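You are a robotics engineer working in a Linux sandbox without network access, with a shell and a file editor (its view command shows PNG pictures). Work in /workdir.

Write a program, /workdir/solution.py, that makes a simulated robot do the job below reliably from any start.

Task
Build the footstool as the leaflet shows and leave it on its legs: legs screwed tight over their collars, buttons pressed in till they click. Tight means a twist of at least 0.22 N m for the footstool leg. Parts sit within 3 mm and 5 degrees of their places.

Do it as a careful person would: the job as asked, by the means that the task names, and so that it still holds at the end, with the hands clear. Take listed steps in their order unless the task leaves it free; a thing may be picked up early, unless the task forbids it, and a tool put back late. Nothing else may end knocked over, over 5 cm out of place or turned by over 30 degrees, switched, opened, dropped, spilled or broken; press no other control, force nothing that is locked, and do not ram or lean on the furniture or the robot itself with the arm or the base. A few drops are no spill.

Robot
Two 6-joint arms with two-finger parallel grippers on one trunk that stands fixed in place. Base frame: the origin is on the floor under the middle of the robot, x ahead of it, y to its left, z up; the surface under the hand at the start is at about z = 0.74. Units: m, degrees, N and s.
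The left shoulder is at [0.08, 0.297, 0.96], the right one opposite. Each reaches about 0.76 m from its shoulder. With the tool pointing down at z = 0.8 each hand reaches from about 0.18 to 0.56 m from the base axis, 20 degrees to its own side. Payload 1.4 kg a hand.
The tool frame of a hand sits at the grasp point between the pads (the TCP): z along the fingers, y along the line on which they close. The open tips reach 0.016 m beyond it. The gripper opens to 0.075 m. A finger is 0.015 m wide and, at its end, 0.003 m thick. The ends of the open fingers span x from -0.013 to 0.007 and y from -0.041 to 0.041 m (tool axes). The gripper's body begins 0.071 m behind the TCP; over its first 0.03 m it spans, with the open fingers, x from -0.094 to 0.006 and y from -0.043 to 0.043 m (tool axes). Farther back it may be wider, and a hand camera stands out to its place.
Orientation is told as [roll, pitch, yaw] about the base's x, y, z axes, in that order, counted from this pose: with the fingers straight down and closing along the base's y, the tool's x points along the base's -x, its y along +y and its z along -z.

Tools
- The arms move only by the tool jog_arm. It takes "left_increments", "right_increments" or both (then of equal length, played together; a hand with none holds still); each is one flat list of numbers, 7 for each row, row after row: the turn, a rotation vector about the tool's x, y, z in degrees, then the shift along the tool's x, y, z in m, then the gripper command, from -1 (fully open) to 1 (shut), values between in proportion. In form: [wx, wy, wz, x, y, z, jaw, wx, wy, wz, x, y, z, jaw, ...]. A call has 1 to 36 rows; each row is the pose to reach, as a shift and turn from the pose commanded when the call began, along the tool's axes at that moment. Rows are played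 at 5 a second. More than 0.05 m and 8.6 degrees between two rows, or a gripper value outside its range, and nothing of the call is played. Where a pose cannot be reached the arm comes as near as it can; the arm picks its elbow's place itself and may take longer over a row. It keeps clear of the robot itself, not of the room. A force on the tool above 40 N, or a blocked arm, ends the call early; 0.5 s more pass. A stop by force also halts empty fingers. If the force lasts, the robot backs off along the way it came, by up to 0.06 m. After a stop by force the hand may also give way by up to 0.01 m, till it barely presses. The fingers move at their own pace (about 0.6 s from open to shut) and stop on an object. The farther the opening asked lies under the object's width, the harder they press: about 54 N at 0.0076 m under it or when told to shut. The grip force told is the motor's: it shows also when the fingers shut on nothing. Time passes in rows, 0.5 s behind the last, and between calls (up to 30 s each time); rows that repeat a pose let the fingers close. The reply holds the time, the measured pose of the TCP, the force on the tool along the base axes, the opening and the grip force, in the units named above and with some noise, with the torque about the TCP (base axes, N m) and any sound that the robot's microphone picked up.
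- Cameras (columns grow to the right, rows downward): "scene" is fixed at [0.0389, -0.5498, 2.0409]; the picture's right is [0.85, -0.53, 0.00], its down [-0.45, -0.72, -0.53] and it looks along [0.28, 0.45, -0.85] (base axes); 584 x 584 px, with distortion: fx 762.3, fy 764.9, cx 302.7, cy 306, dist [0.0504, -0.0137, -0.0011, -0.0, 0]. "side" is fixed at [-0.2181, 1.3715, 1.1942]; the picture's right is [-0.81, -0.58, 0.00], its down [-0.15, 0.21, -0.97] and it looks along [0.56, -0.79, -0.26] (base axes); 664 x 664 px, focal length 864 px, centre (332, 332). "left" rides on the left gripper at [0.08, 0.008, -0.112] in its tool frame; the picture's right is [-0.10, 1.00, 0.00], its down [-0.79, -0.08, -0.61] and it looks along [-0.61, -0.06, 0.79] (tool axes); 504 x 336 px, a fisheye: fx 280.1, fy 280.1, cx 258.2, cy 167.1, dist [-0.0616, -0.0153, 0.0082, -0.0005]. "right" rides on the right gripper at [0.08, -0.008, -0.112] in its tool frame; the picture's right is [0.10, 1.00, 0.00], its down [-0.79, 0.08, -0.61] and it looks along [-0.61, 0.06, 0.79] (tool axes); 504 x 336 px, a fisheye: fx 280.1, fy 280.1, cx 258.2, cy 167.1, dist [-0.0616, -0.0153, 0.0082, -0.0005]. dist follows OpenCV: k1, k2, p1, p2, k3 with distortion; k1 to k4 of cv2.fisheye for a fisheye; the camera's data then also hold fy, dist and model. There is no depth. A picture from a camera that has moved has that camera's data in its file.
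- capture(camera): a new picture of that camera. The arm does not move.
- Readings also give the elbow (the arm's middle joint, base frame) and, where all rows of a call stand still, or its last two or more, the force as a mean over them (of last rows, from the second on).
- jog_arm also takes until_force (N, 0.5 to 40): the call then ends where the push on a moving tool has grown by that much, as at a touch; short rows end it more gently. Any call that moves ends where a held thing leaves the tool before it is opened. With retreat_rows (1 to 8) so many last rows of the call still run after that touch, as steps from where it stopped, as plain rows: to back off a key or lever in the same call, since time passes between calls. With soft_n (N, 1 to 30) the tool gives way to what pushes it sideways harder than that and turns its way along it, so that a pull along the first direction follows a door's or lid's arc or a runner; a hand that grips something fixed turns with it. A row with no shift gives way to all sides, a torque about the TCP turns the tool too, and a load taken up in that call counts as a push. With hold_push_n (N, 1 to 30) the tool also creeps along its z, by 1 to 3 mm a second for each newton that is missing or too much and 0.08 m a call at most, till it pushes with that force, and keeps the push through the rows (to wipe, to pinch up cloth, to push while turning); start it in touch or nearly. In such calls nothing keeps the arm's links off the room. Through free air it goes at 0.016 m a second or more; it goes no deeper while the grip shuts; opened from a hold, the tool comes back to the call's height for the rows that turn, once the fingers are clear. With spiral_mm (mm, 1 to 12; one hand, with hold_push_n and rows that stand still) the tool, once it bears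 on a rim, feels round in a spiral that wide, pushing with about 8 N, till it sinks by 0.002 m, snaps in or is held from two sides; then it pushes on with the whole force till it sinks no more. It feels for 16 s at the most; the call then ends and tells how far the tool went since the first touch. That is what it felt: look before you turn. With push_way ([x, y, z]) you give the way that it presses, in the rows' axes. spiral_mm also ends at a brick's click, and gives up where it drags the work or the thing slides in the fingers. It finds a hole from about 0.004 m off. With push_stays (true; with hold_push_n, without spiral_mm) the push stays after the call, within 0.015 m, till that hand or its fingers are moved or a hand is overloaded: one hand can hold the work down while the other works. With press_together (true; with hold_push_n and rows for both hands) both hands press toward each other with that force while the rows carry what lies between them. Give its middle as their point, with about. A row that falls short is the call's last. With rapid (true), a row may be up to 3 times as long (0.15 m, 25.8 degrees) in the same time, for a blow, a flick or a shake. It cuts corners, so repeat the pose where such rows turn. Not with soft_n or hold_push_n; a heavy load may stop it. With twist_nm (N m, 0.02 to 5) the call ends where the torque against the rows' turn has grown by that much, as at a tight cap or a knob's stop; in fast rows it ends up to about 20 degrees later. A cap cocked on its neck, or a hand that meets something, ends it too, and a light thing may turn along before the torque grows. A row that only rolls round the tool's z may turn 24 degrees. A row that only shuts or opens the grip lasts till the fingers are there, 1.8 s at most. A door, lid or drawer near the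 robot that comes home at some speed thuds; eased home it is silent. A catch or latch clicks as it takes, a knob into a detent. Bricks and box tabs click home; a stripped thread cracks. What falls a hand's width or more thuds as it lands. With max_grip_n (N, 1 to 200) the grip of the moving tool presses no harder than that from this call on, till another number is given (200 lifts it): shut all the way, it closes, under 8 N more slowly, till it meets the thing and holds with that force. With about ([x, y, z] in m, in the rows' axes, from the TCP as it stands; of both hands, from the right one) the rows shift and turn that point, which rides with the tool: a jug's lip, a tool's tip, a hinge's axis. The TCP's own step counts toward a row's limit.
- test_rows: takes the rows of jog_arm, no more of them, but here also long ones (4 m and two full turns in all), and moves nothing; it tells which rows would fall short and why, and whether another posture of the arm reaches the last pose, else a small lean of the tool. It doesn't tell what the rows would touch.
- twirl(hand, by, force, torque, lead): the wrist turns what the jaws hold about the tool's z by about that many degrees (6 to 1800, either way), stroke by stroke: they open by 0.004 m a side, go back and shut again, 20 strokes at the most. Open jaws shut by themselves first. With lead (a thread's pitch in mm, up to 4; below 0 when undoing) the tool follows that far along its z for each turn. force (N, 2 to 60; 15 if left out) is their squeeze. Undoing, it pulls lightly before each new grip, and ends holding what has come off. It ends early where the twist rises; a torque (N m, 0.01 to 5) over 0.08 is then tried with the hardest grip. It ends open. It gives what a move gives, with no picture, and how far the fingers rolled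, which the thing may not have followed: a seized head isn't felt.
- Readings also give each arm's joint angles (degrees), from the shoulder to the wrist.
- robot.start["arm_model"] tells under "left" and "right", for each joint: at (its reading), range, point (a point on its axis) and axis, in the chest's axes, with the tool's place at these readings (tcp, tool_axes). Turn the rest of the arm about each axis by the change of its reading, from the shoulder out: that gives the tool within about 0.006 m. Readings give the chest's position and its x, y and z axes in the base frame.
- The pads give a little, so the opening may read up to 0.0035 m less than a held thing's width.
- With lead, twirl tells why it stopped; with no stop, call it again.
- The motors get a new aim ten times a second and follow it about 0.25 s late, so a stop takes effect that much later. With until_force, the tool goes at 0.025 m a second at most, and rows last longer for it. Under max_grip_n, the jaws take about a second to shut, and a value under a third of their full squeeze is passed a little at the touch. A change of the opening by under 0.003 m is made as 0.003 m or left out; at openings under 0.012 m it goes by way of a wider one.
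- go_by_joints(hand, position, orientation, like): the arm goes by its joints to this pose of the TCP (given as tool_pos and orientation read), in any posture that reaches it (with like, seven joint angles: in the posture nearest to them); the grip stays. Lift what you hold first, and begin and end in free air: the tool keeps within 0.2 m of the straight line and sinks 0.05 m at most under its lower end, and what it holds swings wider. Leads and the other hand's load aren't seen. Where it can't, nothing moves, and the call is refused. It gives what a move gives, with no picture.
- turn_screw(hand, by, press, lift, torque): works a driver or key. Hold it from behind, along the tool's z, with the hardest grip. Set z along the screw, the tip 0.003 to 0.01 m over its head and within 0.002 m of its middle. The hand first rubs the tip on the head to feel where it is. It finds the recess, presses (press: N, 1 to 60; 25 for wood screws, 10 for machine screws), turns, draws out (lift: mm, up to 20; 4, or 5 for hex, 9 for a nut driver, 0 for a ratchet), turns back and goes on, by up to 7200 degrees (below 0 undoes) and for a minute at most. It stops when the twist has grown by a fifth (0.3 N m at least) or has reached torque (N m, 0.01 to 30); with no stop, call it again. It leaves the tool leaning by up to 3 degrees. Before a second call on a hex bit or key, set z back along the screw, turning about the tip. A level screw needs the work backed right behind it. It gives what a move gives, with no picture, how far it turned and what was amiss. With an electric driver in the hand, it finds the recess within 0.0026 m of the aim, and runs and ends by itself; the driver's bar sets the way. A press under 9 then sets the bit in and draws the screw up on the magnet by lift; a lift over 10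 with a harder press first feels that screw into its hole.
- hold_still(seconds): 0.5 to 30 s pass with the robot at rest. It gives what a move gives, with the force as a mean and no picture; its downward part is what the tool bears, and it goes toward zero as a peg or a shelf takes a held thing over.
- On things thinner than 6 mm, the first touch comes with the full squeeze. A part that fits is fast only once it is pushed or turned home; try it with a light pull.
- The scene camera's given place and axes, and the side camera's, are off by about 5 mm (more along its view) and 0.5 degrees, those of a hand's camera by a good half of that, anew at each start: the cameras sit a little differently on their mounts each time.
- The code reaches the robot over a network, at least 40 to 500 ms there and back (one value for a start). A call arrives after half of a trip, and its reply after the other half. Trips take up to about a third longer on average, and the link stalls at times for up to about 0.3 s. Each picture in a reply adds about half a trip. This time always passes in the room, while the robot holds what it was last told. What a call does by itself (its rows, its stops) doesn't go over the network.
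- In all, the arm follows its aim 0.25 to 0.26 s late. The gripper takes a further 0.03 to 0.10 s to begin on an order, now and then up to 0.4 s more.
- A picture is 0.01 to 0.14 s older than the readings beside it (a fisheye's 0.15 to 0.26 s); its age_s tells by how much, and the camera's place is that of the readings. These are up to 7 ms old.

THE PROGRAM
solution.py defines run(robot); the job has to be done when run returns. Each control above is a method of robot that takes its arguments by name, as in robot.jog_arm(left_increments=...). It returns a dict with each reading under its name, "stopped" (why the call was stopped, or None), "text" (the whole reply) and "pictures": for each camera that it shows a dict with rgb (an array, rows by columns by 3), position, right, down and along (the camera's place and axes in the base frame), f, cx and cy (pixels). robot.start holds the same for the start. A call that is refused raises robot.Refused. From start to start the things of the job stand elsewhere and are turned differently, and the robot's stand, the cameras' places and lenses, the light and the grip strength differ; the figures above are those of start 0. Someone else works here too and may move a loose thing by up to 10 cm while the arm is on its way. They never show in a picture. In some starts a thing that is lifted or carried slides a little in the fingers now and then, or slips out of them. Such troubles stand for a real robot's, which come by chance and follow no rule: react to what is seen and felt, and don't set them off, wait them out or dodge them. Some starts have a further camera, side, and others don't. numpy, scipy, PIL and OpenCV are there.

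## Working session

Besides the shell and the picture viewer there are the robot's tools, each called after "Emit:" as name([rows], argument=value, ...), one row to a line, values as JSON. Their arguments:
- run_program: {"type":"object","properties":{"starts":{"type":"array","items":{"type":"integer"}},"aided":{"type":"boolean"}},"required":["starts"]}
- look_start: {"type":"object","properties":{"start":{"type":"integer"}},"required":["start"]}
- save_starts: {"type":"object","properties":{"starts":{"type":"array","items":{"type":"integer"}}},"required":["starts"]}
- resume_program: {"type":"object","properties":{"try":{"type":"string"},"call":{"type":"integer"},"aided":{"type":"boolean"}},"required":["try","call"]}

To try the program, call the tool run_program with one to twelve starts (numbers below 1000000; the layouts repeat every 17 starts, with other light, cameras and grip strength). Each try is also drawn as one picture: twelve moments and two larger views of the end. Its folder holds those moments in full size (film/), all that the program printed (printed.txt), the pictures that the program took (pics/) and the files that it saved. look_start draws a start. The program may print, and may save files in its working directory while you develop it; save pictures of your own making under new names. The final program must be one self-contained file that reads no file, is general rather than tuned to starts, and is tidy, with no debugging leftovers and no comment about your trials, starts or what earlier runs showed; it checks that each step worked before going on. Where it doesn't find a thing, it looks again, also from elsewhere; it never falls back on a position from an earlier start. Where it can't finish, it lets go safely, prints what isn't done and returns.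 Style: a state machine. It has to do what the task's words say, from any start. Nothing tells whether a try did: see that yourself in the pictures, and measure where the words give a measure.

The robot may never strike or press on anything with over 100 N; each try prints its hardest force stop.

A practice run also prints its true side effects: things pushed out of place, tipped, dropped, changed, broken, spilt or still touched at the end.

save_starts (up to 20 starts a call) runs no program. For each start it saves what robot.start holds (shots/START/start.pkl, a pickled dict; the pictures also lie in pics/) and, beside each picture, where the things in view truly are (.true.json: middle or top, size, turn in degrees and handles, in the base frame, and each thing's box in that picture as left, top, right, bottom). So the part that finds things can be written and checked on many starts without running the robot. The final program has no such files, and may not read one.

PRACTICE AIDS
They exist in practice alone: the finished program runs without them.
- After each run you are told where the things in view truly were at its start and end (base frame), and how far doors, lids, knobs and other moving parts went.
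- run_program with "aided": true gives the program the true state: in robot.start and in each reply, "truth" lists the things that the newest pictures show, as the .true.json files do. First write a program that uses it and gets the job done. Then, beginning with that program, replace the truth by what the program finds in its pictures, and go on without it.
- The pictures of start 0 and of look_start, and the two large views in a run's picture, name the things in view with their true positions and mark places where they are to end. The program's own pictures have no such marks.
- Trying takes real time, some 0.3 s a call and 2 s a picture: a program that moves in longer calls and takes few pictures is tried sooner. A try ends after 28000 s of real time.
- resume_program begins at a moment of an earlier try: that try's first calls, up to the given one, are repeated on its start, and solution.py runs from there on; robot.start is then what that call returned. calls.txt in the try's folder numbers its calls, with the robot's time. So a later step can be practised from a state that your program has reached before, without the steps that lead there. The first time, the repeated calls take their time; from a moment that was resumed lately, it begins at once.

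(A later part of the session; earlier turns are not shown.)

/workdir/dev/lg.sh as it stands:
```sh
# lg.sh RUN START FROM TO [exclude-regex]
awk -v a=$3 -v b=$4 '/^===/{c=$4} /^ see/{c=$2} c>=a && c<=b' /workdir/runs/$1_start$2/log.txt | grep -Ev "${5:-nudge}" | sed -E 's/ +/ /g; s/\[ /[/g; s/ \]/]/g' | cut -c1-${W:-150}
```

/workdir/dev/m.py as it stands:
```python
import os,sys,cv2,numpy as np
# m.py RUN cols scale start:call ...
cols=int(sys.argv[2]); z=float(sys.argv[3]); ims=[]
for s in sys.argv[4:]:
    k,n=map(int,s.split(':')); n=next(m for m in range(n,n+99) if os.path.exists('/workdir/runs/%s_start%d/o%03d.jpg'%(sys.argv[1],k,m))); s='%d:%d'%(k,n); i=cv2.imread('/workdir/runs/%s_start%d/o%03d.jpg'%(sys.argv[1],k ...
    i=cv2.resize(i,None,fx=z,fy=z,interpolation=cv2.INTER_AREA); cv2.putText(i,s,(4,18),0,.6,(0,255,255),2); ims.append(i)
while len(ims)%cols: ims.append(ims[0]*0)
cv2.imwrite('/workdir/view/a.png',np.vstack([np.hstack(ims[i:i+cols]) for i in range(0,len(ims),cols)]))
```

```bash
cd /workdir/dev; bash lg.sh 035 83 1342 1522 | cut -c1-170 | head -120
```

```text
=== buttons call 1342 t 2536 cpu 106
 see 1345 l [0.01 0. 0.17] 
 see 1348 l [-0.12 -0.1 -0.15] 
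 find button tilt 44 [382.18 376.63 753.1] match 0.87
fetch button at [0.382, 0.377, 0.753] left cost 6.0 pitch 30 False
 see 1351 l [0.13 0.16 0.06] 
grasp miss [1.07 0.68 0.49]
 see 1356 l [-0.05 0.07 -0.06] !but:0.00/-1
grip 0.021 21.6
lifted [0.82 -0.36 37.16 -0.09 -0.08 -0.06] [0. 0.8 -2.] 0.0034 0.0034
 see 1362 l [-0.06 -0.27 0.04] but:0.95/11
seen [1.37 0.74 36.19 0.42 -0.3 0.49]
 see 1365 l [0.1 -0.13 0.11] 
 see 1368 l [-0.02 -0.14 0.25] 
in hand [4.62 0.94 -13.91] lean 0.2 [-0.67 -1.07 14.01] 
 feel [0.18 -1.09 5.94] [0.1 1.2 5.5] 
 feel [1.41 -0.19 6.91] [-4.8 -1.4 0.2] 
 feel [1.02 -0.04 6.81] [3.8 0.6 2.2] 
 feel [-0.25 -2.26 6.99] [4.3 1.4 2.8] 
 feel [0.97 -1.01 7.31] [-4.8 -1.1 0.9] 
 feel [0.45 -0.98 7.71] [4.5 0.9 1.4] 
 feel [-2.53 0.43 7.91] [4.8 0.9 2.2] 
 see 1381 l [0.03 0.04 -0.08] 
in hand [4.63 0.94 -13.91] lean 0.3 [-2.1 -0.09 12.63] 
 feel [-1.28 -1.47 5.84] [0.6 1.6 4.1] 
 feel [0.43 -0.99 6.1] [-5.5 -0.7 0.1] 
 feel [0.28 -0.8 6.56] [5. -0.2 1.2] 
 feel [1.05 2.02 6.6] [-4.6 -1.2 -0.1] 
 feel [1.36 0.77 6.37] [3.6 2. 2.] 
 feel [0.57 0.14 6.57] [5.4 1.6 1.8] 
 feel [-1.4 -1.78 6.62] [5.2 2.1 1.4] 
 see 1394 l [0.01 -0.01 0.01] 
in hand [4.62 0.94 -13.91] lean 0.4 [-0.06 -0.26 14.59] 
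 feel [-0.73 -2.07 5.53] [1.4 1.8 7.5] 
 feel [0.26 -1.34 6.35] [-4.3 -2.2 -0.1] 
 feel [-0.77 2.4 6.3] [5.8 0.2 1.6] 
 feel [0.23 -0.33 6.43] [2.8 2.7 0.6] 
 feel [0.66 -0.14 6.83] [-4.2 -1.6 -0.1] 
 feel [-0.39 -0.11 6.75] [4.8 0.5 1.8] 
 feel [2.56 -1.47 6.63] [-6.2 1.2 1.5] 
rubbed
 feel [-2.85 -3.98 5.65] [0.1 1.6 4.3] 
 feel [-1.6 -4.35 6.18] [-6. -1.5 0.1] 
 feel [0.02 2.01 6.35] [-6.1 -2.3 -0.8] 
 feel [0.26 0.64 6.44] [4.5 1.9 2.5] 
 feel [0.65 -4.36 6.64] [4.8 1.3 2.9] 
 feel [0.91 -1.9 6.51] [-2.4 -1.2 0.3] 
 feel [0.59 -1.07 6.98] [3.7 -0.1 -0.1] 
 see 1417 l [-0.01 0.01 -0.03] 
in hand [4.63 0.93 -13.91] lean 0.4 [-0.05 2.52 13.56] 
 feel [-2.23 -2.1 5.83] [0.5 1.5 3.2] 
 feel [-0.69 -0.91 6.27] [-5.3 -0.2 0.5] 
 feel [-0.38 -1.39 6.5] [-5.6 -0.9 0.] 
 feel [0.22 0.48 6.87] [-2.8 -1.1 0.7] 
 feel [-0.41 -0.84 6.48] [5.5 1. 3.2] 
 feel [0.14 -0.3 7.22] [-2.9 -1. 1.1] 
 feel [-1.08 -0.24 7.] [6.1 -0.1 1.8] 
rubbed
 feel [-3.96 -8.42 5.86] [2. 2.2 6.6] 
 feel [-1.73 -5.88 6.47] [-5.4 -1.5 -1.4] 
 feel [-0.42 -1.52 6.83] [-2.7 -1.3 -0.6] 
 feel [-0.27 -1.05 6.66] [-5. -2. 0.3] 
 feel [1.04 -1.42 6.81] [-6.3 -0.5 0.7] 
 feel [-2.67 1.46 6.86] [4.9 -0.9 2.6] 
 feel [-0.79 0.19 7.1] [-5.3 0.1 1.5] 
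 see 1444 l [-0. 0. -0.] 
in hand [4.62 0.94 -13.91] lean 0.2 [1.71 -0.77 16.39] 
 feel [-1.12 -2.42 5.61] [0.3 0.3 4.6] 
 feel [0.41 -1.24 6.04] [-6.1 -0.9 0.4] 
 feel [0.27 -1.42 6.05] [1.3 0.6 2.5] 
 feel [0.34 -0.96 6.26] [-3. -1.7 0.1] 
 feel [-0.6 1.87 6.52] [4.2 0.5 2.2] 
 feel [1.09 -0.24 6.14] [-0.6 3.1 3.9] 
 feel [0.98 -0.92 6.47] [4.1 0.3 1.6] 
rubbed
 feel [-3.59 -7.76 5.98] [2.2 0.8 3.7] 
 feel [-2.36 -5.02 6.44] [-4.6 -1.3 0.6] 
 feel [-1.53 -3.68 6.54] [-6.1 -1.6 -0.2] 
 feel [-1.11 -3.4 6.84] [-4.5 -1.5 1.] 
 feel [-0.32 -2.47 7.07] [-5.2 -2. -1.1] 
 feel [-0.54 1.82 7.24] [-4.6 -2.9 -0.1] 
 feel [0.89 0.09 7.17] [-0.6 1.6 3.3] 
buttons: the button at [0.492, 0.189, 0.974] does not go in
=== buttons call 1470 t 2817 cpu 109
lost sight of the button at [0.492, 0.189, 0.975]
 see 1475 l [-0.11 0.28 -0.22] 
 see 1478 l [-0.08 -0.17 -0.09] 
 see 1481 l [0.07 -0.15 0.07] 
 eased [55.14 63.1 -26.23]
 press 10 [1.58 -1.08 0.45] [-3.4 1.6 8.] 
 press 16 [2.71 -1.76 1.12] [-0.3 0.1 19.] 
 press 22 [4.35 -2.56 6.53] [1.6 -0.9 25.] 
 eased [136.4 73.87 -15.65]
 press 27 [4.22 -2.87 6.68] [1.1 -0.4 27.6] 
=== buttons call 1493 t 2858 cpu 109
 see 1496 l [0.03 0.01 -0.04] 
 eased [50.91 53.08 -45.41]
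 press 10 [1.49 -1.36 0.3] [-2.9 0.4 8.2] 
 press 16 [2.73 -2.1 0.73] [-1.1 0.7 17.8] 
 eased [108.73 61.59 -38.12]
 press 22 [4.1 -2.45 2.49] [0.7 0.2 21.2] 
 press 27 [4.62 -2.66 6.65] [1.8 -0.2 29.3] 
=== buttons call 1507 t 2881 cpu 109
 see 1510 l [0.05 0.05 0.03] 
 eased [51.33 96.25 -6.86]
 press 10 [1.45 -2.21 1.79] [1.1 -0.3 9.8] 
 eased [91.2 42.02 -1.83]
 press 16 [3.03 -2.86 3.33] [1.3 0.7 20.] 
 eased [110.8 107.78 2.88]
 press 22 [4.09 -3.41 4.32] [1.9 0.7 21.7] 
 eased [145.68 51.36 7.19]
 press 27 [4.31 -3.39 8.44] [-0.3 1.6 26.8] 
=== buttons call 1522 t 2906 cpu 109
fetch button at [0.4, -0.345, 0.758] right cost 2.2 pitch 35 False
```

```bash
cd /workdir/dev; python m.py 035 3 0.47 83:1351 83:1356 83:1362 83:1475 83:1481 83:1510; bash lg.sh 035 83 1245 1342 | cut -c1-170 | head -80
```

```text
=== buttons call 1245 t 2366 cpu 101
fetch button at [0.623, -0.312, 0.753] right cost 5.8 pitch 30 [0.38 -0.05 0.75]
 see 1249 r [0.15 0.4 -0.19] !but:0.40/-1
grasp miss [1.27 -0.23 1.56]
 see 1257 r [-0.53 -0.43 -0.19] !but:0.24/-1
fine miss [0.75 -0.02 0.08]
grip 0.0252 22.6
lifted [-4.44 0.88 27.41 -0.01 0.67 0.06] [0.1 -0.4 -2.] 0.0248 0.0248
 see 1266 r [0.05 -0.09 -0.05] !but:0.42/-1 but:0.96/2
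seen [-4.41 0.81 27.98 -0.49 0.74 -0.01]
 see 1269 r [0.14 0.99 0.33] but:1.00/1
put down [1.98 2.26 1.24 0.41 -0.69 0.1] [1. -0.5 1.3]
 see 1276 r [-0.09 0.11 -0.] 
released [0.36 3.81 0.11 -0.49 0.44 -29.03] 
fetch button at [0.382, -0.039, 0.754] left cost 2.3 pitch 10 [0.37 0.36 0.75]
 see 1281 l [0.39 0.87 -0.15] !rac:0.89/-1
grasp miss [0.98 -1.83 0.21]
 see 1286 l [-0.29 -0.44 -0.03] 
fine miss [1.35 -0.08 -0.91]
grip 0.0246 22.4
lifted [2.77 -5.57 40.47 -0.82 -0.49 -0.01] [0.1 0.1 -2.2] 0.0241 0.0241
 see 1292 l [-0.34 -0.38 -0.01] !rac:0.96/-1 but:0.92/12
seen [3.39 -5.44 41.15 -2.17 -0.78 -1.73]
STOP ['time: 2460.3', "left joints allow a turn about the tool's z of: [170.0, -60.0]", 'stops so far: 1', 'stopped in row 7 (left hand): the held thi
buttons: the left arm was stopped: stopped in row 7 (left hand): the held thing left the tool; the commanded pose is now the measured one
=== buttons call 1295 t 2462 cpu 104
lost sight of the button at [0.363, 0.355, 0.782]
 see 1300 l [0.53 0.2 0.31] 
 see 1303 l [0.01 -0.01 0.21] 
 find button tilt 44 [375.81 378.86 753.03] match 0.86
fetch button at [0.376, 0.379, 0.753] left cost 3.0 pitch 30 False
 see 1306 l [-0.22 0.07 -0.35] 
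grasp miss [-0.52 -0.85 0.22]
 see 1311 l [-0.15 -0.19 -0.08] !but:0.00/-1
grip 0.0036 25.5
buttons: the fingers missed the button at [0.373, 0.381, 0.752]
=== buttons call 1313 t 2492 cpu 104
fetch button at [0.373, 0.381, 0.752] left cost 3.2 pitch 30 False
 see 1319 l [-0.03 0.07 -0.11] !but:0.00/-1
lost sight of the button at [0.373, 0.381, 0.752]
buttons: the button at [0.373, 0.381, 0.752] is not where it should be
=== buttons call 1320 t 2501 cpu 104
 see 1323 l [-0. -0.34 0.25] 
 see 1326 l [-0.06 0.03 -0.21] 
 find button tilt 44 [380.74 377.48 753.08] match 0.85
fetch button at [0.381, 0.377, 0.753] left cost 4.8 pitch 30 False
 see 1329 l [-0.25 0.23 -0.2] 
grasp miss [0.23 0.46 0.84]
 see 1333 l [0.21 0.18 0.09] !but:0.00/-1
grip 0.0168 21.1
buttons: the fingers missed the button at [0.378, 0.377, 0.752]
=== buttons call 1335 t 2526 cpu 105
fetch button at [0.378, 0.377, 0.752] left cost 4.6 pitch 30 False
 see 1341 l [0.09 -0.18 -0.08] !but:0.00/-1
lost sight of the button at [0.378, 0.377, 0.752]
buttons: the button at [0.378, 0.377, 0.752] is not where it should be
=== buttons call 1342 t 2536 cpu 106
```

View /workdir/view/a.png

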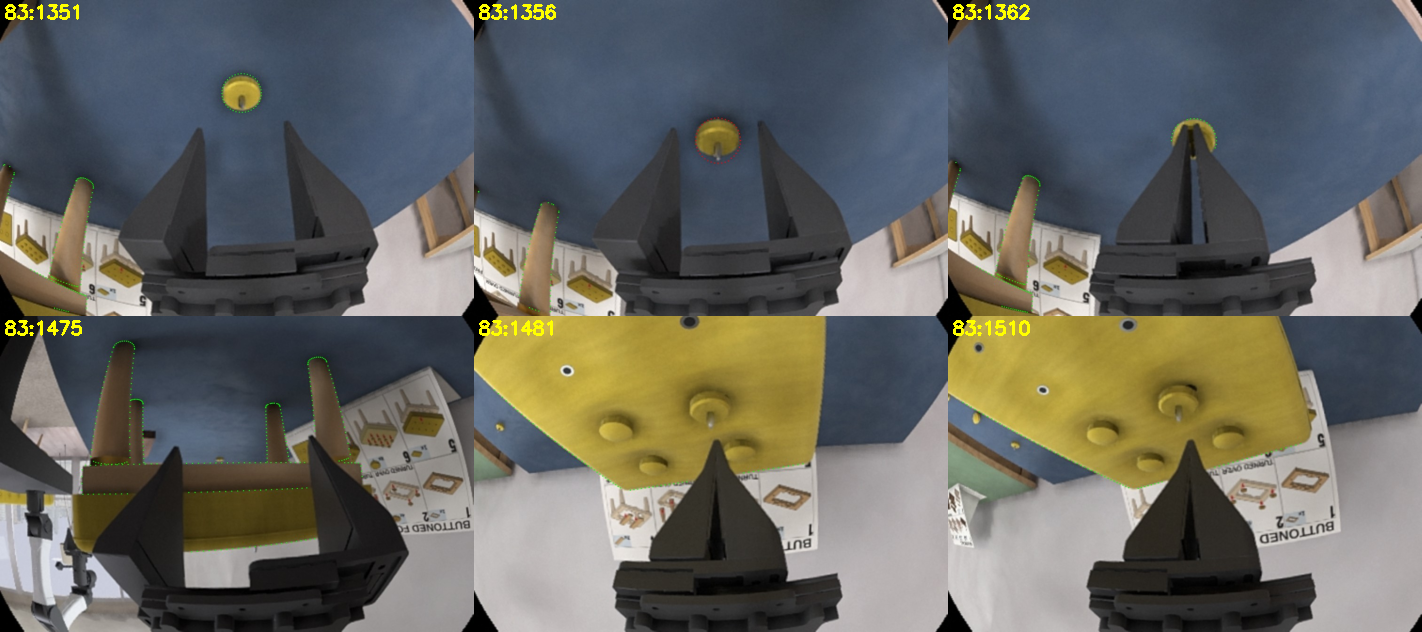

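```bash
cd /workdir/dev; cat src/35_search.py; sed -n 1,175p src/55_scout.py
```

```text
# ---------------------------------------------------------------- finding things

CELL = 0.003
CHART = grid(0.08 + CELL * np.arange(312), -0.75 + CELL * np.arange(600), [TABLE]).reshape(312, 600, 3)
ASKEW = np.r_[[4 * MM] * 3, [12 * DEG] * 3]
PROPPED = np.r_[[8 * MM] * 3, [3 * DEG] * 3]
TIP = 19 * DEG


def tipping(shape, T, back, angle=TIP):
    """The motion that raises a resting part on the side that lies this way, while its far edge stays down."""
    R = Rotation.from_rotvec(angle * cross(back, Z).reshape(-1, 3)).as_matrix().reshape(back.shape + (3,))
    corners = carry(T, shape.corners)
    heel = corners[(R[..., 2, :] @ corners.T).argmin(-1)]
    return pose(heel * [1, 1, 0] + corners[:, 2].min() * Z - (R @ heel[..., None])[..., 0], R)


class Lie:
    """A way for a part to lie on the table or on another, with the levels at which its cross-sections are looked for."""

    def __init__(self, shape, tilt, height, levels, headings=(0,), spread=RESTING, axis=1, on=None):
        self.shape, self.tilt, self.levels, self.spread = shape, tilt, levels, spread
        self.on = on or (COLLAR if shape is BUTTON else None)
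        self.poses = pose(height * Z, rz(np.array(headings) * DEG) @ turn(axis, tilt * DEG))

    def stencil(self, T, level):
        """Weights that are high where a colour fills the cross-section and not what surrounds it."""
        half = int((self.shape.radius + 0.012) / CELL)
        steps = CELL * np.arange(-half, half + 1)
        inside = self.shape.distance(carry(inv(T), grid(steps, steps, [level]))) < -0.5 * MM
        inside = np.uint8(inside.reshape(len(steps), -1))
        around = cv2.dilate(inside, disc(9)) - cv2.dilate(inside, disc(3))
        return np.float32(inside / inside.sum() - around / around.sum())


HALF_TURN, FULL_TURN = np.arange(0, 180, 5), np.arange(0, 360, 8)
TOPPLED = Lie(BUTTON, 45, 0.0135, [0.0135], np.arange(0, 360, 45), RESTING * [1, 1, 3, 12, 12, 6])
UPTURNED = Lie(BUTTON, 180, 0.004, [0.004], spread=RESTING * [1, 1, 3, 30, 30, 1])
FALLEN = Lie(LEG, 93.3, 0.0162, [0.016], FULL_TURN, RESTING * [1, 1, 2, 4, 4, 2])
FLAT = Lie(SLAT, 0, 0.0055, [0.008], HALF_TURN)
LIES = (Lie(FRAME, 180, FRAME_HALF, [0.02], HALF_TURN),
        Lie(STOOL, 0, 0.1505, [0.158], HALF_TURN),
        Lie(STOOL, 180, FRAME_HALF, [0.02, 0.1], HALF_TURN),
        Lie(STOOL, 86.1, 0.1006, [0.02, 0.1, 0.175], FULL_TURN, axis=0),
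        Lie(STOOL, 86.1, 0.1405, [0.02, 0.14, 0.255], FULL_TURN),
        Lie(FOOTSTOOL, 0, 0.1855, [0.2], HALF_TURN),
        Lie(PAD, 0, 0.0325, [0.045], HALF_TURN),
        Lie(RACK, 0, 0.009, [0.014], HALF_TURN),
        FLAT,
        Lie(LEG, 0, 0.065, [0.012, 0.06, 0.12]),
        FALLEN,
        Lie(COLLAR, 0, 0.004, [0.006]),
        Lie(BUTTON, 0, 0.018, [0.018]),
        Lie(BUTTON, 0, 0.026, [0.026]),
        TOPPLED,
        Lie(BUTTON, 90, 0.013, [0.013], np.arange(0, 360, 30), RESTING * [1, 1, 3, 12, 12, 5]),
        UPTURNED,
        Lie(BUTTON, 0, 0.024, [0.024], spread=ASKEW))
# After a fall a part may also lie on another or lean against it.
ODD_LIES = (Lie(SLAT, 0, 0.0605, [0.063], HALF_TURN, RESTING * [1, 1, 8, 12, 12, 1], on=PAD),
            Lie(PAD, 0, 0.192, [0.205], HALF_TURN, ASKEW * [1, 1, 1, 0.3, 0.3, 0.3], on=STOOL),
            Lie(SLAT, 0, 0.168, [0.17], HALF_TURN, ASKEW / 2),
            *(Lie(SLAT, tilt, height, [height], FULL_TURN, ASKEW, axis=0) for tilt, height in ((12, 0.022), (30, 0.045))),
            *(Lie(LEG, tilt, height, [height], FULL_TURN, ASKEW)
              for tilt, height in ((77, 0.034), (110, 0.034), (93.3, 0.04), (60, 0.05), (127, 0.049))),
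            Lie(COLLAR, 0, 0.029, [0.031], spread=ASKEW, on=FRAME),
            Lie(COLLAR, 0, 0.018, [0.02], spread=ASKEW, on=RACK),
            Lie(BUTTON, 45, 0.0315, [0.0315], np.arange(0, 360, 45), ASKEW, on=RACK))


def prism(outline, low, high, up=Z):
    """A body that rises from the convex hull of points on the table."""
    corners = cv2.convexHull(np.float32(outline[:, :2]))
    corners = np.pad(cv2.approxPolyDP(corners, 0.004, True)[:, 0], ((0, 0), (0, 1)))
    normals, corners = cross(np.roll(corners, -1, 0) - corners, up), corners + low * Z
    return Solid(np.vstack([corners, corners + (high - low) * up]), np.vstack([normals, Z, -Z]))


def obstacle(solid):
    return Shape("obstacle", None, [solid], [np.zeros((0, 10))]), np.eye(4)


class Search:
    """Finds things by laying pictures over one another, as if seen from above."""

    def __init__(self, world, views, lies=LIES):
        self.world, self.views, self.lies = world, views, lies

    def spread_out(self, level):
        """For each view, the pixels of the chart's cells at a level, and how well it sees them."""
        coarse = cv2.resize(CHART, None, fx=0.25, fy=0.25) + level * Z
        for view in self.views:
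            data = np.dstack([view.project(coarse), norm(coarse - view.pose[:3, 3])])
            data = cv2.resize(np.float32(data), None, fx=4, fy=4)
            pixels, distance = data[..., :2], data[..., 2]
            yield view, pixels, view.free(pixels) * (distance < 0.65) * (0.3 / distance) ** 2

    def covered(self, view, but):
        """The pixels that known parts account for."""
        mask = np.zeros_like(view.gripper)
        for part in set(self.world.parts) - set(but):
            for solid in part.shape.solids:
                corners = carry(part.pose, solid.corners)
                pixels = view.project((corners + corners[:, None]).reshape(-1, 3) / 2 if len(corners) < 9 else corners)
                if view.inside(pixels, -80).any():
                    cv2.fillConvexPoly(mask, cv2.convexHull(np.int32(pixels.round())), 1)
        return cv2.dilate(mask, disc(5))

    def layer(self, colour, level, covered):
        total, weights = 0.02, 0.1
        for view, pixels, weight in self.spread_out(level):
            weight = weight * (sample(covered[view], pixels, cv2.INTER_NEAREST) == 0)
            total = total + weight * (view.shows("warm", pixels) + view.shows(colour, pixels)) / 2
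            weights = weights + weight
        return np.float32(total / weights)

    def bare_table(self):
        votes = sum((weight > 0) * view.shows("table", pixels) for view, pixels, weight in self.spread_out(0))
        bare = cv2.morphologyEx(np.uint8(votes > 0.9), cv2.MORPH_OPEN, disc(5))
        _, labels, stats, _ = cv2.connectedComponentsWithStats(bare)
        return bare, labels == 1 + stats[1:, cv2.CC_STAT_AREA].argmax()

    def find_table(self):
        self.world.table = prism(CHART[self.bare_table()[1]], 0, 2)

    def find_fixtures(self):
        """What else covers a good piece of the table is the leaflet, which leans back. It is kept clear of."""
        cells = CHART.reshape(-1, 3)
        unknown = (self.bare_table()[0].ravel() == 0) & (self.world.table.distance(cells) < 0)
        for shape, T in self.world.bodies():
            unknown[unknown] = shape.distance(carry(inv(T), cells[unknown])) > 0.02
        unknown = cv2.morphologyEx(np.uint8(unknown.reshape(CHART.shape[:2])), cv2.MORPH_OPEN, np.ones((19, 19)))
        _, labels, stats, _ = cv2.connectedComponentsWithStats(unknown)
        for label in 1 + np.flatnonzero(stats[1:, cv2.CC_STAT_AREA] * CELL ** 2 > 0.02):
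            solid = prism(CHART[labels == label], TABLE, TABLE + 0.3, Z + 0.3 * X)
            if all(solid.distance(part.place) > 0 for part in self.world.parts):
                self.world.fixtures.append(obstacle(solid))

    def confirm(self, shape, T, spread):
        """Fit a part that is thought to lie here to the views that show it best. Gives its match and pose."""
        others = self.world.bodies()
        ranks = []
        for view in self.views:
            distance = norm(T[:3, 3] - view.pose[:3, 3])
            if distance < 0.6 + shape.radius and view.inside(view.project(T[:3, 3]), -1000 * shape.radius):
                share = Trace(view, shape, T, others).share
                ranks += [(share / distance, view)] * int(share > 0.3)
        P, own, matches = np.diag(spread ** 2), np.diag(np.repeat([1.0 * MM, 0.3 * DEG], 3) ** 2), []
        for _, view in sorted(ranks, key=lambda rank: -rank[0])[:4]:
            trace = Trace(view, shape, T, others)
            if trace.fit(P + own):
                H = trace.rows
                S = H @ (P + own) @ H.T + np.eye(6)
                gain = np.linalg.solve(S, H @ P).T
                T, P = moved(T, gain @ trace.misfit), P - gain @ H @ P
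                trace.match -= 0.005 * trace.misfit @ np.linalg.solve(S, trace.misfit)
            matches.append(trace.match)
        return (sum(matches) + 0.15) / (len(matches) + 0.3) * (len(matches) > 1 or spread[2] < MM), T

    def is_free(self, shape, T, overlap=np.inf):
        """Whether a part could be here: on the table or on another part, and not within something else."""
        bodies, skin = self.world.bodies() + self.world.fixtures, carry(T, shape.skin)
        borne = skin[:, 2].min() < TABLE + 0.03 or room_around(skin[None], np.zeros(1), self.world.bodies())[0] < 0.012
        return borne and self.world.table.distance(T[:3, 3]) < 0 and all(
            other.distance(carry(inv(at), T[:3, 3])) > (7 * MM if other is shape else -MM)
            and other.distance(carry(inv(at) @ T, shape.solids[0].corners)).min() > -overlap for other, at in bodies)

    def spots(self, lie):
        """The poses in which a part may lie this way, by the colours alone, a few for each spot."""
        shape, covered = lie.shape, {view: self.covered(view, self.world.of(lie.on)) for view in self.views}
        layers = [self.layer(shape.colour, level, covered) for level in lie.levels]
        merit, which = np.zeros(CHART.shape[:2]), np.zeros(CHART.shape[:2], int)
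        for i, T in enumerate([pose(lie.poses[0, :3, 3])] if shape is BUTTON else lie.poses):
            fill = np.mean([cv2.filter2D(layer, -1, lie.stencil(T, level))
                            for layer, level in zip(layers, lie.levels)], 0)
            merit, which = np.maximum(merit, fill), np.where(fill > merit, i, which)
        for _ in range(self.world.missing(shape) + 8):
            cell = np.unravel_index(merit.argmax(), merit.shape)
            if merit[cell] > 0.22:
                yield shifted(lie.poses if shape is BUTTON else lie.poses[[which[cell]]], CHART[cell])
            cv2.circle(merit, (int(cell[1]), int(cell[0])), int(min(0.03, shape.radius) / CELL), 0, -1)

    def find(self, *shapes, least):
        """Enter the parts of these shapes that are missing from the world and show in the views."""
        found, fits = [], []

        def take(match, shape, T, spread):
            if match > least and self.world.missing(shape) and self.is_free(shape, T, 2.5 * MM + spread[2]):
                print("  find", shape.name, "tilt %d" % (lean(T) / DEG), T[:3, 3] / MM, "match %.2f" % match)  # DEV
                found.append(self.world.add(shape, T, spread))

        def weigh(shape, guesses, spread):
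            if self.world.missing(shape) and self.is_free(shape, guesses[0]):
                match, T = max((self.confirm(shape, T, spread) for T in guesses), key=lambda fit: fit[0])
                for lie in self.lies:
                    if lie.shape is shape is SLAT and not lie.tilt and abs(TABLE + lie.poses[0, 2, 3] - T[2, 3]) < 2 * MM:
                        T, spread = pose(T[:3, 3], rz(heading(T))), lie.spread
                fits.append((match - 0.04 * (spread is not RESTING), shape, T, spread))
                if fits[-1][0] > 0.85:
                    take(*fits.pop())
                fits.sort(key=lambda fit: -fit[0])

        for shape in shapes:
            for lie in (lie for lie in self.lies if lie.shape is shape and self.world.missing(shape)):
                for guesses in self.spots(lie):
                    weigh(shape, guesses, lie.spread)
        for _, shape, T, _ in [fit for fit in fits if fit[1] in self.world.unsafe][:2]:  # It may have fallen on something.
            weigh(shape, np.vstack([tipping(shape, T, ring(8), angle * DEG) @ T for angle in (5, 11)]), PROPPED)
        for fit in fits:
            take(*fit)
        return found

    def find_all(self, least=0.68):
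        return [part for shapes in ((FRAME, STOOL, FOOTSTOOL, PAD, RACK), (LEG, SLAT), (BUTTON, COLLAR),
                                   (LEG, COLLAR, BUTTON))
                for part in self.find(*shapes, least=least)]


# ---------------------------------------------------------------- looking around

# Hand poses from which the whole table is seen: x, y, z, roll, pitch, yaw.
LOOKOUTS = {
    "right": [(0.32, -0.12, 0.97, 0, 0, 15), (0.42, -0.02, 0.95, -10, -5, 80), (0.5, -0.16, 0.96, 8, -25, 15),
              (0.42, -0.1, 0.96, 14, 5, -65), (0.4, -0.33, 0.97, 6, -3, -90), (0.25, -0.35, 0.98, 5, 8, 0),
              (0.42, -0.45, 0.96, -12, 5, 75), (0.49, -0.27, 0.95, -22, 0, 90)],
    "left": [(0.32, 0.08, 0.97, 0, 0, -25), (0.4, 0, 0.95, 8, 0, -85), (0.49, 0.1, 0.96, -8, -25, -35),
             (0.41, 0.36, 0.98, 12, 8, -95), (0.25, 0.33, 0.98, -5, 8, -5), (0.43, 0.16, 0.96, -14, 5, 70),
             (0.4, 0.46, 0.98, -8, -5, 85), (0.28, 0.58, 0.98, 12, 0, 10)]}
ALL_ROUND = rz(np.arange(0, 360, 15) * DEG)
NUDGED = np.r_[MM, MM, 0, 0, 0, 0.5 * DEG]
SETTLED = np.r_[1.5 * MM, 1.5 * MM, 0.5 * MM, 0.2 * DEG, 0.2 * DEG, 0.7 * DEG]
SLID = np.r_[[MM] * 3, [2 * DEG] * 3]


def lookouts(arm):
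    return [pose(row[:3], Rotation.from_euler("xyz", row[3:], degrees=True).as_matrix())
            for row in LOOKOUTS[arm.side]]


def stiff(arm, T, *burden):
    """A cost for hand poses near the joints' limits or near where the arm was stopped; infinite out of reach."""
    postures = arm.reach(T)
    room = arm.room(postures, *burden)
    stopped = sum(1.5 * ramp(norm((postures - q)[..., :5]), 30 * DEG, 10 * DEG) for q in arm.stops)
    return np.where(room > 1.6 * DEG, np.exp(-np.abs(room) / (10 * DEG)) + 6 * ramp(room, 6 * DEG, 0) + stopped, np.inf)


def huddled(arm, T, opening):
    """A cost for hand poses that the robot, going by its readings, takes to be too near its own body."""
    middles, radii = arm_balls(arm, np.nan_to_num(arm.reach(T)) - arm.errors.values[Errors.ZERO], opening)
    room = room_around(middles, radii, [(PLATFORM, arm.errors.stand())])
    return 2 * ramp(room, 0.028, 0.018) + 8 * ramp(room, 0.018, 0.004)


class Scout:
    """Moves the hands about and keeps the world up to date with what their cameras show."""

    def __init__(self, robot):
        self.arms = [Arm(robot, side) for side in LOOKOUTS]
        self.world = World(self.arms)
        self.dice = np.random.default_rng(0)
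        self.last_known, self.homes = [], {}
        self.troubles, self.setbacks = (Trouble, ValueError, robot.Refused), 0

    def survey(self):
        """Look over the table from well above it; learn the arms' errors and find the parts."""
        world, views = self.world, []
        self.arms[1].swing(PARKED[self.arms[1].side], jaw=OPEN)
        for arm in self.arms:
            own = []
            for T in lookouts(arm):
                arm.swing(inverse(arm.side, T), jaw=OPEN)
                own.append(arm.look())
            arm.swing(PARKED[arm.side])
            find_mount(arm, own)
            world.enter(arm.errors)
            views += own
        calibrate(world.belief, views)
        search = Search(world, views)
        search.find_table()
        for shapes in ((FRAME, RACK), (FRAME, RACK, PAD, SLAT, LEG)):
            search.find(*shapes, least=0.62)
            for view in views:
                world.observe(view)
        search.find_fixtures()
        search.find_all()

    def look(self, arm, *wanted):
        """Take a picture. Tells whether it shows the wanted parts, if need be a little off their places."""
        world = self.world
        self.view = arm.look()
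        before = keep_view(self, arm)  # DEV
        for holder in self.arms:
            if holder.held:
                world.doubt(holder.held, 0.25 * SLID)
        world.observe(self.view)
        for part in wanted:
            if part in self.view.missed:
                world.doubt(part, 5 * (NUDGED if part.bearer is None else SLID))
                world.match(self.view, part)
        for part in [part for part in self.view.missed if part.bearer is None and part.shape.radius > 0.1]:
            if world.find_again(self.view, part, [part.pose], RESTING * [3, 3, 1, 1, 1, 2], 0.85):
                print("  found again", part)  # DEV
        log_view(self, arm, before)  # DEV
        return self.view.seen.keys() >= set(wanted)

    def park(self, arm):
        if norm(arm.posture - PARKED[arm.side]) > 12 * DEG:
            self.go(arm, PARKED[arm.side])

    def go(self, arm, posture, opening=None, **options):
        if arm.room(posture) <= 1.5 * DEG:
            raise Trouble(f"the {arm.side} arm cannot reach its goal")
        route = Space(self.world, arm).route(arm.posture, posture, max(arm.opening, opening or 0))
        arm.swing(*route, jaw=opening, pace=arm.pace(), **options)

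    def travel(self, arm, T, opening=None, **options):
        """Take a hand to a pose by a free way; the other arm, if idle, gets out of the way first."""
        for other in self.arms:
            if other is not arm and not other.held:
                self.park(other)
        self.go(arm, arm.reach(T), opening, **options)

    def rise(self, arm, by):
        arm.glide(Space(self.world, arm).way_off(arm.pose, by, arm.opening))

    def vantage(self, point, distance, earlier=(), slant=0.0):
        """A hand and a free pose from which its camera sees a point, unlike the earlier poses."""
        R = np.vstack([ALL_ROUND @ ry(pitch * DEG) for pitch in (10, -10, -30, -45, -60, -75)])
        T = np.vstack([pose(point + (distance + more) * R[:, :, 2], R) for more in (0, 0.05, 0.1, 0.16)])
        costs = 1.5 * (lean(T) - slant) ** 2 + 10 * norm(T[:, :3, 3] - point) + 0.2 * self.dice.random(len(T))
        for other in earlier:
            costs += 2 * ramp(norm((T - other) @ [-0.08, 0, 0.112, 1]), 0.16, 0)
        options = []
        for arm in (arm for arm in self.arms if not arm.held):
            postures = arm.reach(T)
            space = Space(self.world, arm, alone=not any(a.held for a in self.arms))
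            free = space.room(postures, OPEN) > 0.03
            total = np.where(free, costs + stiff(arm, T) + 0.25 * norm(postures - arm.posture), np.inf)
            options.append((total.min(), arm, T[total.argmin()]))
        cost, arm, T = min(options, key=lambda option: option[0])
        if not np.isfinite(cost):
            raise Trouble(f"no hand can look at {np.round(point, 2)}")
        return arm, T

    def is_there(self, arm, part):
        """Look at a part. A button does not stand out on the pad; it is there unless its hole shows."""
        return self.look(arm, part) or part in self.world.fitted(BUTTON) and part not in self.view.missed

    def make_sure(self, arm, part):
        if not self.is_there(arm, part):
            self.lose(part)
            raise Trouble(f"the {part} is not where it should be")

    def inspect(self, part, distance):
        arm, T = self.vantage(part.place, distance)
        self.travel(arm, T, OPEN)
        self.make_sure(arm, part)

    def lose(self, part):
        print("lost sight of the", part)
        self.last_known.append(part.place * [1, 1, 0] + TABLE * Z)
        self.world.lose(part)

    def search_poses(self):
        """Where to look from: round the places where things were lost, then over the whole table."""
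        for point in self.last_known[::-1]:
            earlier = []
            for _ in range(3):
                arm, T = self.vantage(point, 0.22, earlier)
                earlier.append(T)
                yield arm, T
        for arm in self.arms:
            for T in lookouts(arm):
                T = moved(T, self.dice.normal(0, 1, 6) * [0.02, 0.03, 0, 0.05, 0.05, 0.1])
                if Space(self.world, arm, alone=True).room(arm.reach(T[None]), OPEN)[0] > 0.03:
                    yield arm, T

    def search(self, *shapes):
        """Look until no part of these shapes is missing, or there is nowhere left to look from."""
        views = []
        for arm, T in self.search_poses():
            self.travel(arm, T, OPEN)
            self.look(arm)
            views.append(self.view)
            self.world.find_seated(self.view)
            if len(views) > 1:
                Search(self.world, views[-5:], LIES + ODD_LIES).find_all(max(0.68, 0.9 - 0.04 * len(views)))
            if not any(map(self.world.missing, shapes)):
                break
        self.last_known = []
```

```bash
cd /workdir/dev; bash lg.sh 035 81 50 640 'see |eased|find|grip |lifted|seen ' | cut -c1-190 | head -130
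```

```text
=== clear_bench call 55 t 100 cpu 12
shift button at [0.359, -0.052, 0.758] right cost 1.8 pitch 10 [0.37 -0.38 0.75] 90
 nudge [0.76 3.33 -14.93]
 nudge [0.25 0.61 -14.61]
grasp miss [-0.33 0.41 -0.94]
 nudge [-0.61 0.62 -0.75]
fine miss [-0.61 0.62 -0.75]
put down [0.2 -0.19 1.27 -0.42 -0.03 -0.08] [-3.3 0.4 4.5]
=== clear_bench call 79 t 136 cpu 14
drag slat at [0.199, 0.262, 0.746] left cost 3.5 pitch 25 [0.04 0.06 0.]
STOP ['time: 150.1', "left hand out of reach, approached as far as the arm can: row 10 (row 10: the arm would meet the robot's body; short by 0.006 m 
clear_bench: the left arm was stopped: out of reach
=== clear_bench call 82 t 151 cpu 20
drag slat at [0.199, 0.262, 0.746] left cost 4.2 pitch 40 [0.04 0.06 0.]
lost sight of the slat at [0.199, 0.262, 0.746]
clear_bench: the slat at [0.199, 0.262, 0.746] is not where it should be
=== clear_bench call 88 t 167 cpu 25
STOP ['time: 189.9', 'right hand out of reach, approached as far as the arm can: row 6 (row 6: the arm would meet the other arm; short by 0.005 m and 
clear_bench: the right arm was stopped: out of reach
=== clear_bench call 97 t 191 cpu 29
drag slat at [0.18, -0.003, 0.746] right cost 6.2 pitch 25 [0.05 0. 0.]
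lost sight of the slat at [0.23, -0.003, 0.746]
clear_bench: the slat at [0.23, -0.003, 0.746] is not where it should be
=== clear_bench call 134 t 263 cpu 45
drag slat at [0.174, 0.185, 0.746] left cost 13.6 pitch 40 [0.04 0.02 0.]
STOP ['time: 301.7', "left hand out of reach, approached as far as the arm can: row 19 (row 19: the arm would meet the robot's body; short by 0.011 m 
clear_bench: the left arm was stopped: out of reach
=== clear_bench call 146 t 303 cpu 58
=== collars call 147 t 304 cpu 58
fetch collar at [0.561, -0.113, 0.744] right cost 2.0 pitch 35 False
 nudge [-0.09 1.25 -15.63]
grasp miss [-0.67 1.74 -0.67]
in hand [-3.62 0.21 -15.84] lean 0.3 [-0.41 -1.22 20.75] 
 nudge [0.41 1.23 2.25]
 nudge [0.8 0.89 2.43]
 nudge [0.71 0.86 2.71]
 nudge [0.44 -0.75 2.72]
 nudge [-0.54 -0.09 2.69]
 feel [0.8 0.96 0.41] [0.2 -0.2 1.3] 
lowered [1.31 1.53 1.92 0.02 -0.06 0.23] [1.2 -0.7 1.6] 
=== collars call 178 t 352 cpu 60
fetch collar at [0.445, -0.133, 0.744] left cost 2.4 pitch 30 False
 nudge [1.16 -3.45 -9.78]
 nudge [-1.02 0.56 -10.32]
grasp miss [-0.71 0.79 0.23]
in hand [3.5 -0.15 -14.2] lean 0.5 [-1.19 1.73 21.18] 
 nudge [1.22 -1.71 1.82]
 nudge [0.7 -1.51 1.89]
 nudge [-1.15 -0.74 2.01]
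 nudge [-0.17 -1.01 2.19]
 nudge [0.05 -0.03 3.14]
 feel [0.57 -0.21 3.27] [-0.1 -0.9 1.6] 
 feel [-1.03 -0.06 0.73] [3.8 -1.2 -1.5] 
lowered [0.31 -0.59 3.92 -1.73 -1.22 0.25] [0.8 -1.2 1.7] 
=== collars call 210 t 407 cpu 62
fetch collar at [0.43, -0.289, 0.744] right cost 0.2 pitch 10 False
 nudge [2.23 0.13 -15.49]
 nudge [-0.9 -0.15 -15.5]
grasp miss [-0.53 -0.41 0.26]
in hand [-0.92 0.25 -14.51] lean 0.3 [0.21 -0.11 23.59] 
 nudge [-0.21 0.12 -0.59]
 feel [0.57 0.42 0.6] [0.4 0. 0.3] 
lowered [1.1 1.56 0.18 -0.06 -0.03 0.21] [0.4 0.4 -0.1] 
=== collars call 236 t 447 cpu 64
fetch collar at [0.444, -0.379, 0.744] right cost 0.5 pitch 28 False
 nudge [1.56 -0.7 -15.23]
 nudge [0.69 0.9 -15.56]
grasp miss [0. 1.38 -0.57]
in hand [-3.75 0.29 -14.51] lean 0.7 [1.05 -1.32 22.36] 
 nudge [-1.02 1.36 0.64]
 nudge [0.02 -0.2 1.59]
 feel [-0.56 0.24 1.47] [-0.5 0.5 1.2] 
lowered [-1.15 0.31 0.26 -0.09 0.48 0.17] [0.7 0.5 1.1] 
=== collars call 262 t 484 cpu 66
=== draw_near call 263 t 485 cpu 66
shift frame at [0.391, 0.124, 0.753] left cost 2.0 pitch 170 [0.37 0.14 0.75] 68
 nudge [0.64 -0.3 -18.72]
grasp miss [-0.08 -0.38 -0.16]
put down [1.03 -1.27 0.25 -0.09 -0.09 -0.17] [0.3 1. -1.9]
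=== clear_bench call 289 t 541 cpu 71
drag slat at [0.174, 0.185, 0.746] left cost 5.6 pitch 40 [0.06 0.04 0.]
STOP ['time: 552.4', "left hand out of reach, approached as far as the arm can: row 10 (row 10: the arm would meet the robot's body; short by 0.005 m 
clear_bench: the left arm was stopped: out of reach
=== clear_bench call 291 t 554 cpu 80
drag slat at [0.174, 0.185, 0.746] left cost 8.0 pitch 50 [0.06 0.04 0.]
lost sight of the slat at [0.239, 0.222, 0.746]
clear_bench: the slat at [0.239, 0.222, 0.746] is not where it should be
=== clear_bench call 306 t 584 cpu 89
drag slat at [0.18, -0.003, 0.746] right cost 23.3 pitch 40 [0.03 -0.02 0.]
=== clear_bench call 331 t 637 cpu 102
drag slat at [0.175, 0.184, 0.745] left cost 7.7 pitch 50 [0.06 0.04 0.]
STOP ['time: 659.0', "left hand out of reach, approached as far as the arm can: row 24 (row 24: the arm would meet the robot's body; short by 0.013 m 
clear_bench: the left arm was stopped: out of reach
=== clear_bench call 334 t 660 cpu 113
drag slat at [0.175, 0.184, 0.745] left cost 8.8 pitch 25 [0.05 0. 0.]
lost sight of the slat at [0.225, 0.185, 0.745]
clear_bench: the slat at [0.225, 0.185, 0.745] is not where it should be
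=== clear_bench call 348 t 693 cpu 124
drag slat at [0.185, -0.004, 0.746] right cost 24.1 pitch 25 [0.02 -0.01 0.]
=== clear_bench call 372 t 744 cpu 135
drag slat at [0.177, 0.185, 0.745] left cost 8.1 pitch 25 [0.05 0. 0.]
STOP ['time: 760.9', "left hand out of reach, approached as far as the arm can: row 12 (row 12: the arm would meet the robot's body; short by 0.004 m 
clear_bench: the left arm was stopped: out of reach
=== clear_bench call 375 t 762 cpu 144
drag slat at [0.177, 0.185, 0.745] left cost 8.4 pitch 40 [0.06 0.04 0.]
lost sight of the slat at [0.242, 0.222, 0.745]
clear_bench: the slat at [0.242, 0.222, 0.745] is not where it should be
=== clear_bench call 389 t 793 cpu 154
drag slat at [0.182, 0.186, 0.746] left cost 8.1 pitch 50 [0.04 0.02 0.]
lost sight of the slat at [0.225, 0.211, 0.746]
clear_bench: the slat at [0.225, 0.211, 0.746] is not where it should be
=== clear_bench call 408 t 840 cpu 169
drag slat at [0.182, 0.185, 0.745] left cost 8.1 pitch 50 [0.04 0.02 0.]
STOP ['time: 868.8', "left hand out of reach, approached as far as the arm can: row 24 (row 24: the arm would meet the robot's body; short by 0.004 m 
clear_bench: the left arm was stopped: out of reach
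=== clear_bench call 417 t 870 cpu 181
drag slat at [0.182, 0.185, 0.745] left cost 10.8 pitch 25 [0.04 0.02 0.]
=== clear_bench call 431 t 904 cpu 193
drag slat at [0.186, -0.005, 0.746] left cost 28.6 pitch 40 [0.02 0.03 0.]
STOP ['time: 908.9', "left hand out of reach, approached as far as the arm can: row 11 (row 11: the arm would meet the robot's body; short by 0.003 m 
clear_bench: the left arm was stopped: out of reach
=== clear_bench call 433 t 910 cpu 195
drag slat at [0.186, -0.005, 0.746] right cost 28.7 pitch 25 [0.02 0.03 0.]
=== clear_bench call 448 t 940 cpu 198
drag slat at [0.191, 0.013, 0.746] right cost 24.4 pitch 25 [0.02 -0.03 0.]
=== clear_bench call 463 t 963 cpu 201
drag slat at [0.196, -0.019, 0.746] right cost 23.4 pitch 25 [0.01 0.02 0.]
=== clear_bench call 478 t 984 cpu 203
drag slat at [0.195, 0.012, 0.746] right cost 24.3 pitch 25 [0.01 -0.02 0.]
=== clear_bench call 493 t 1008 cpu 206
```

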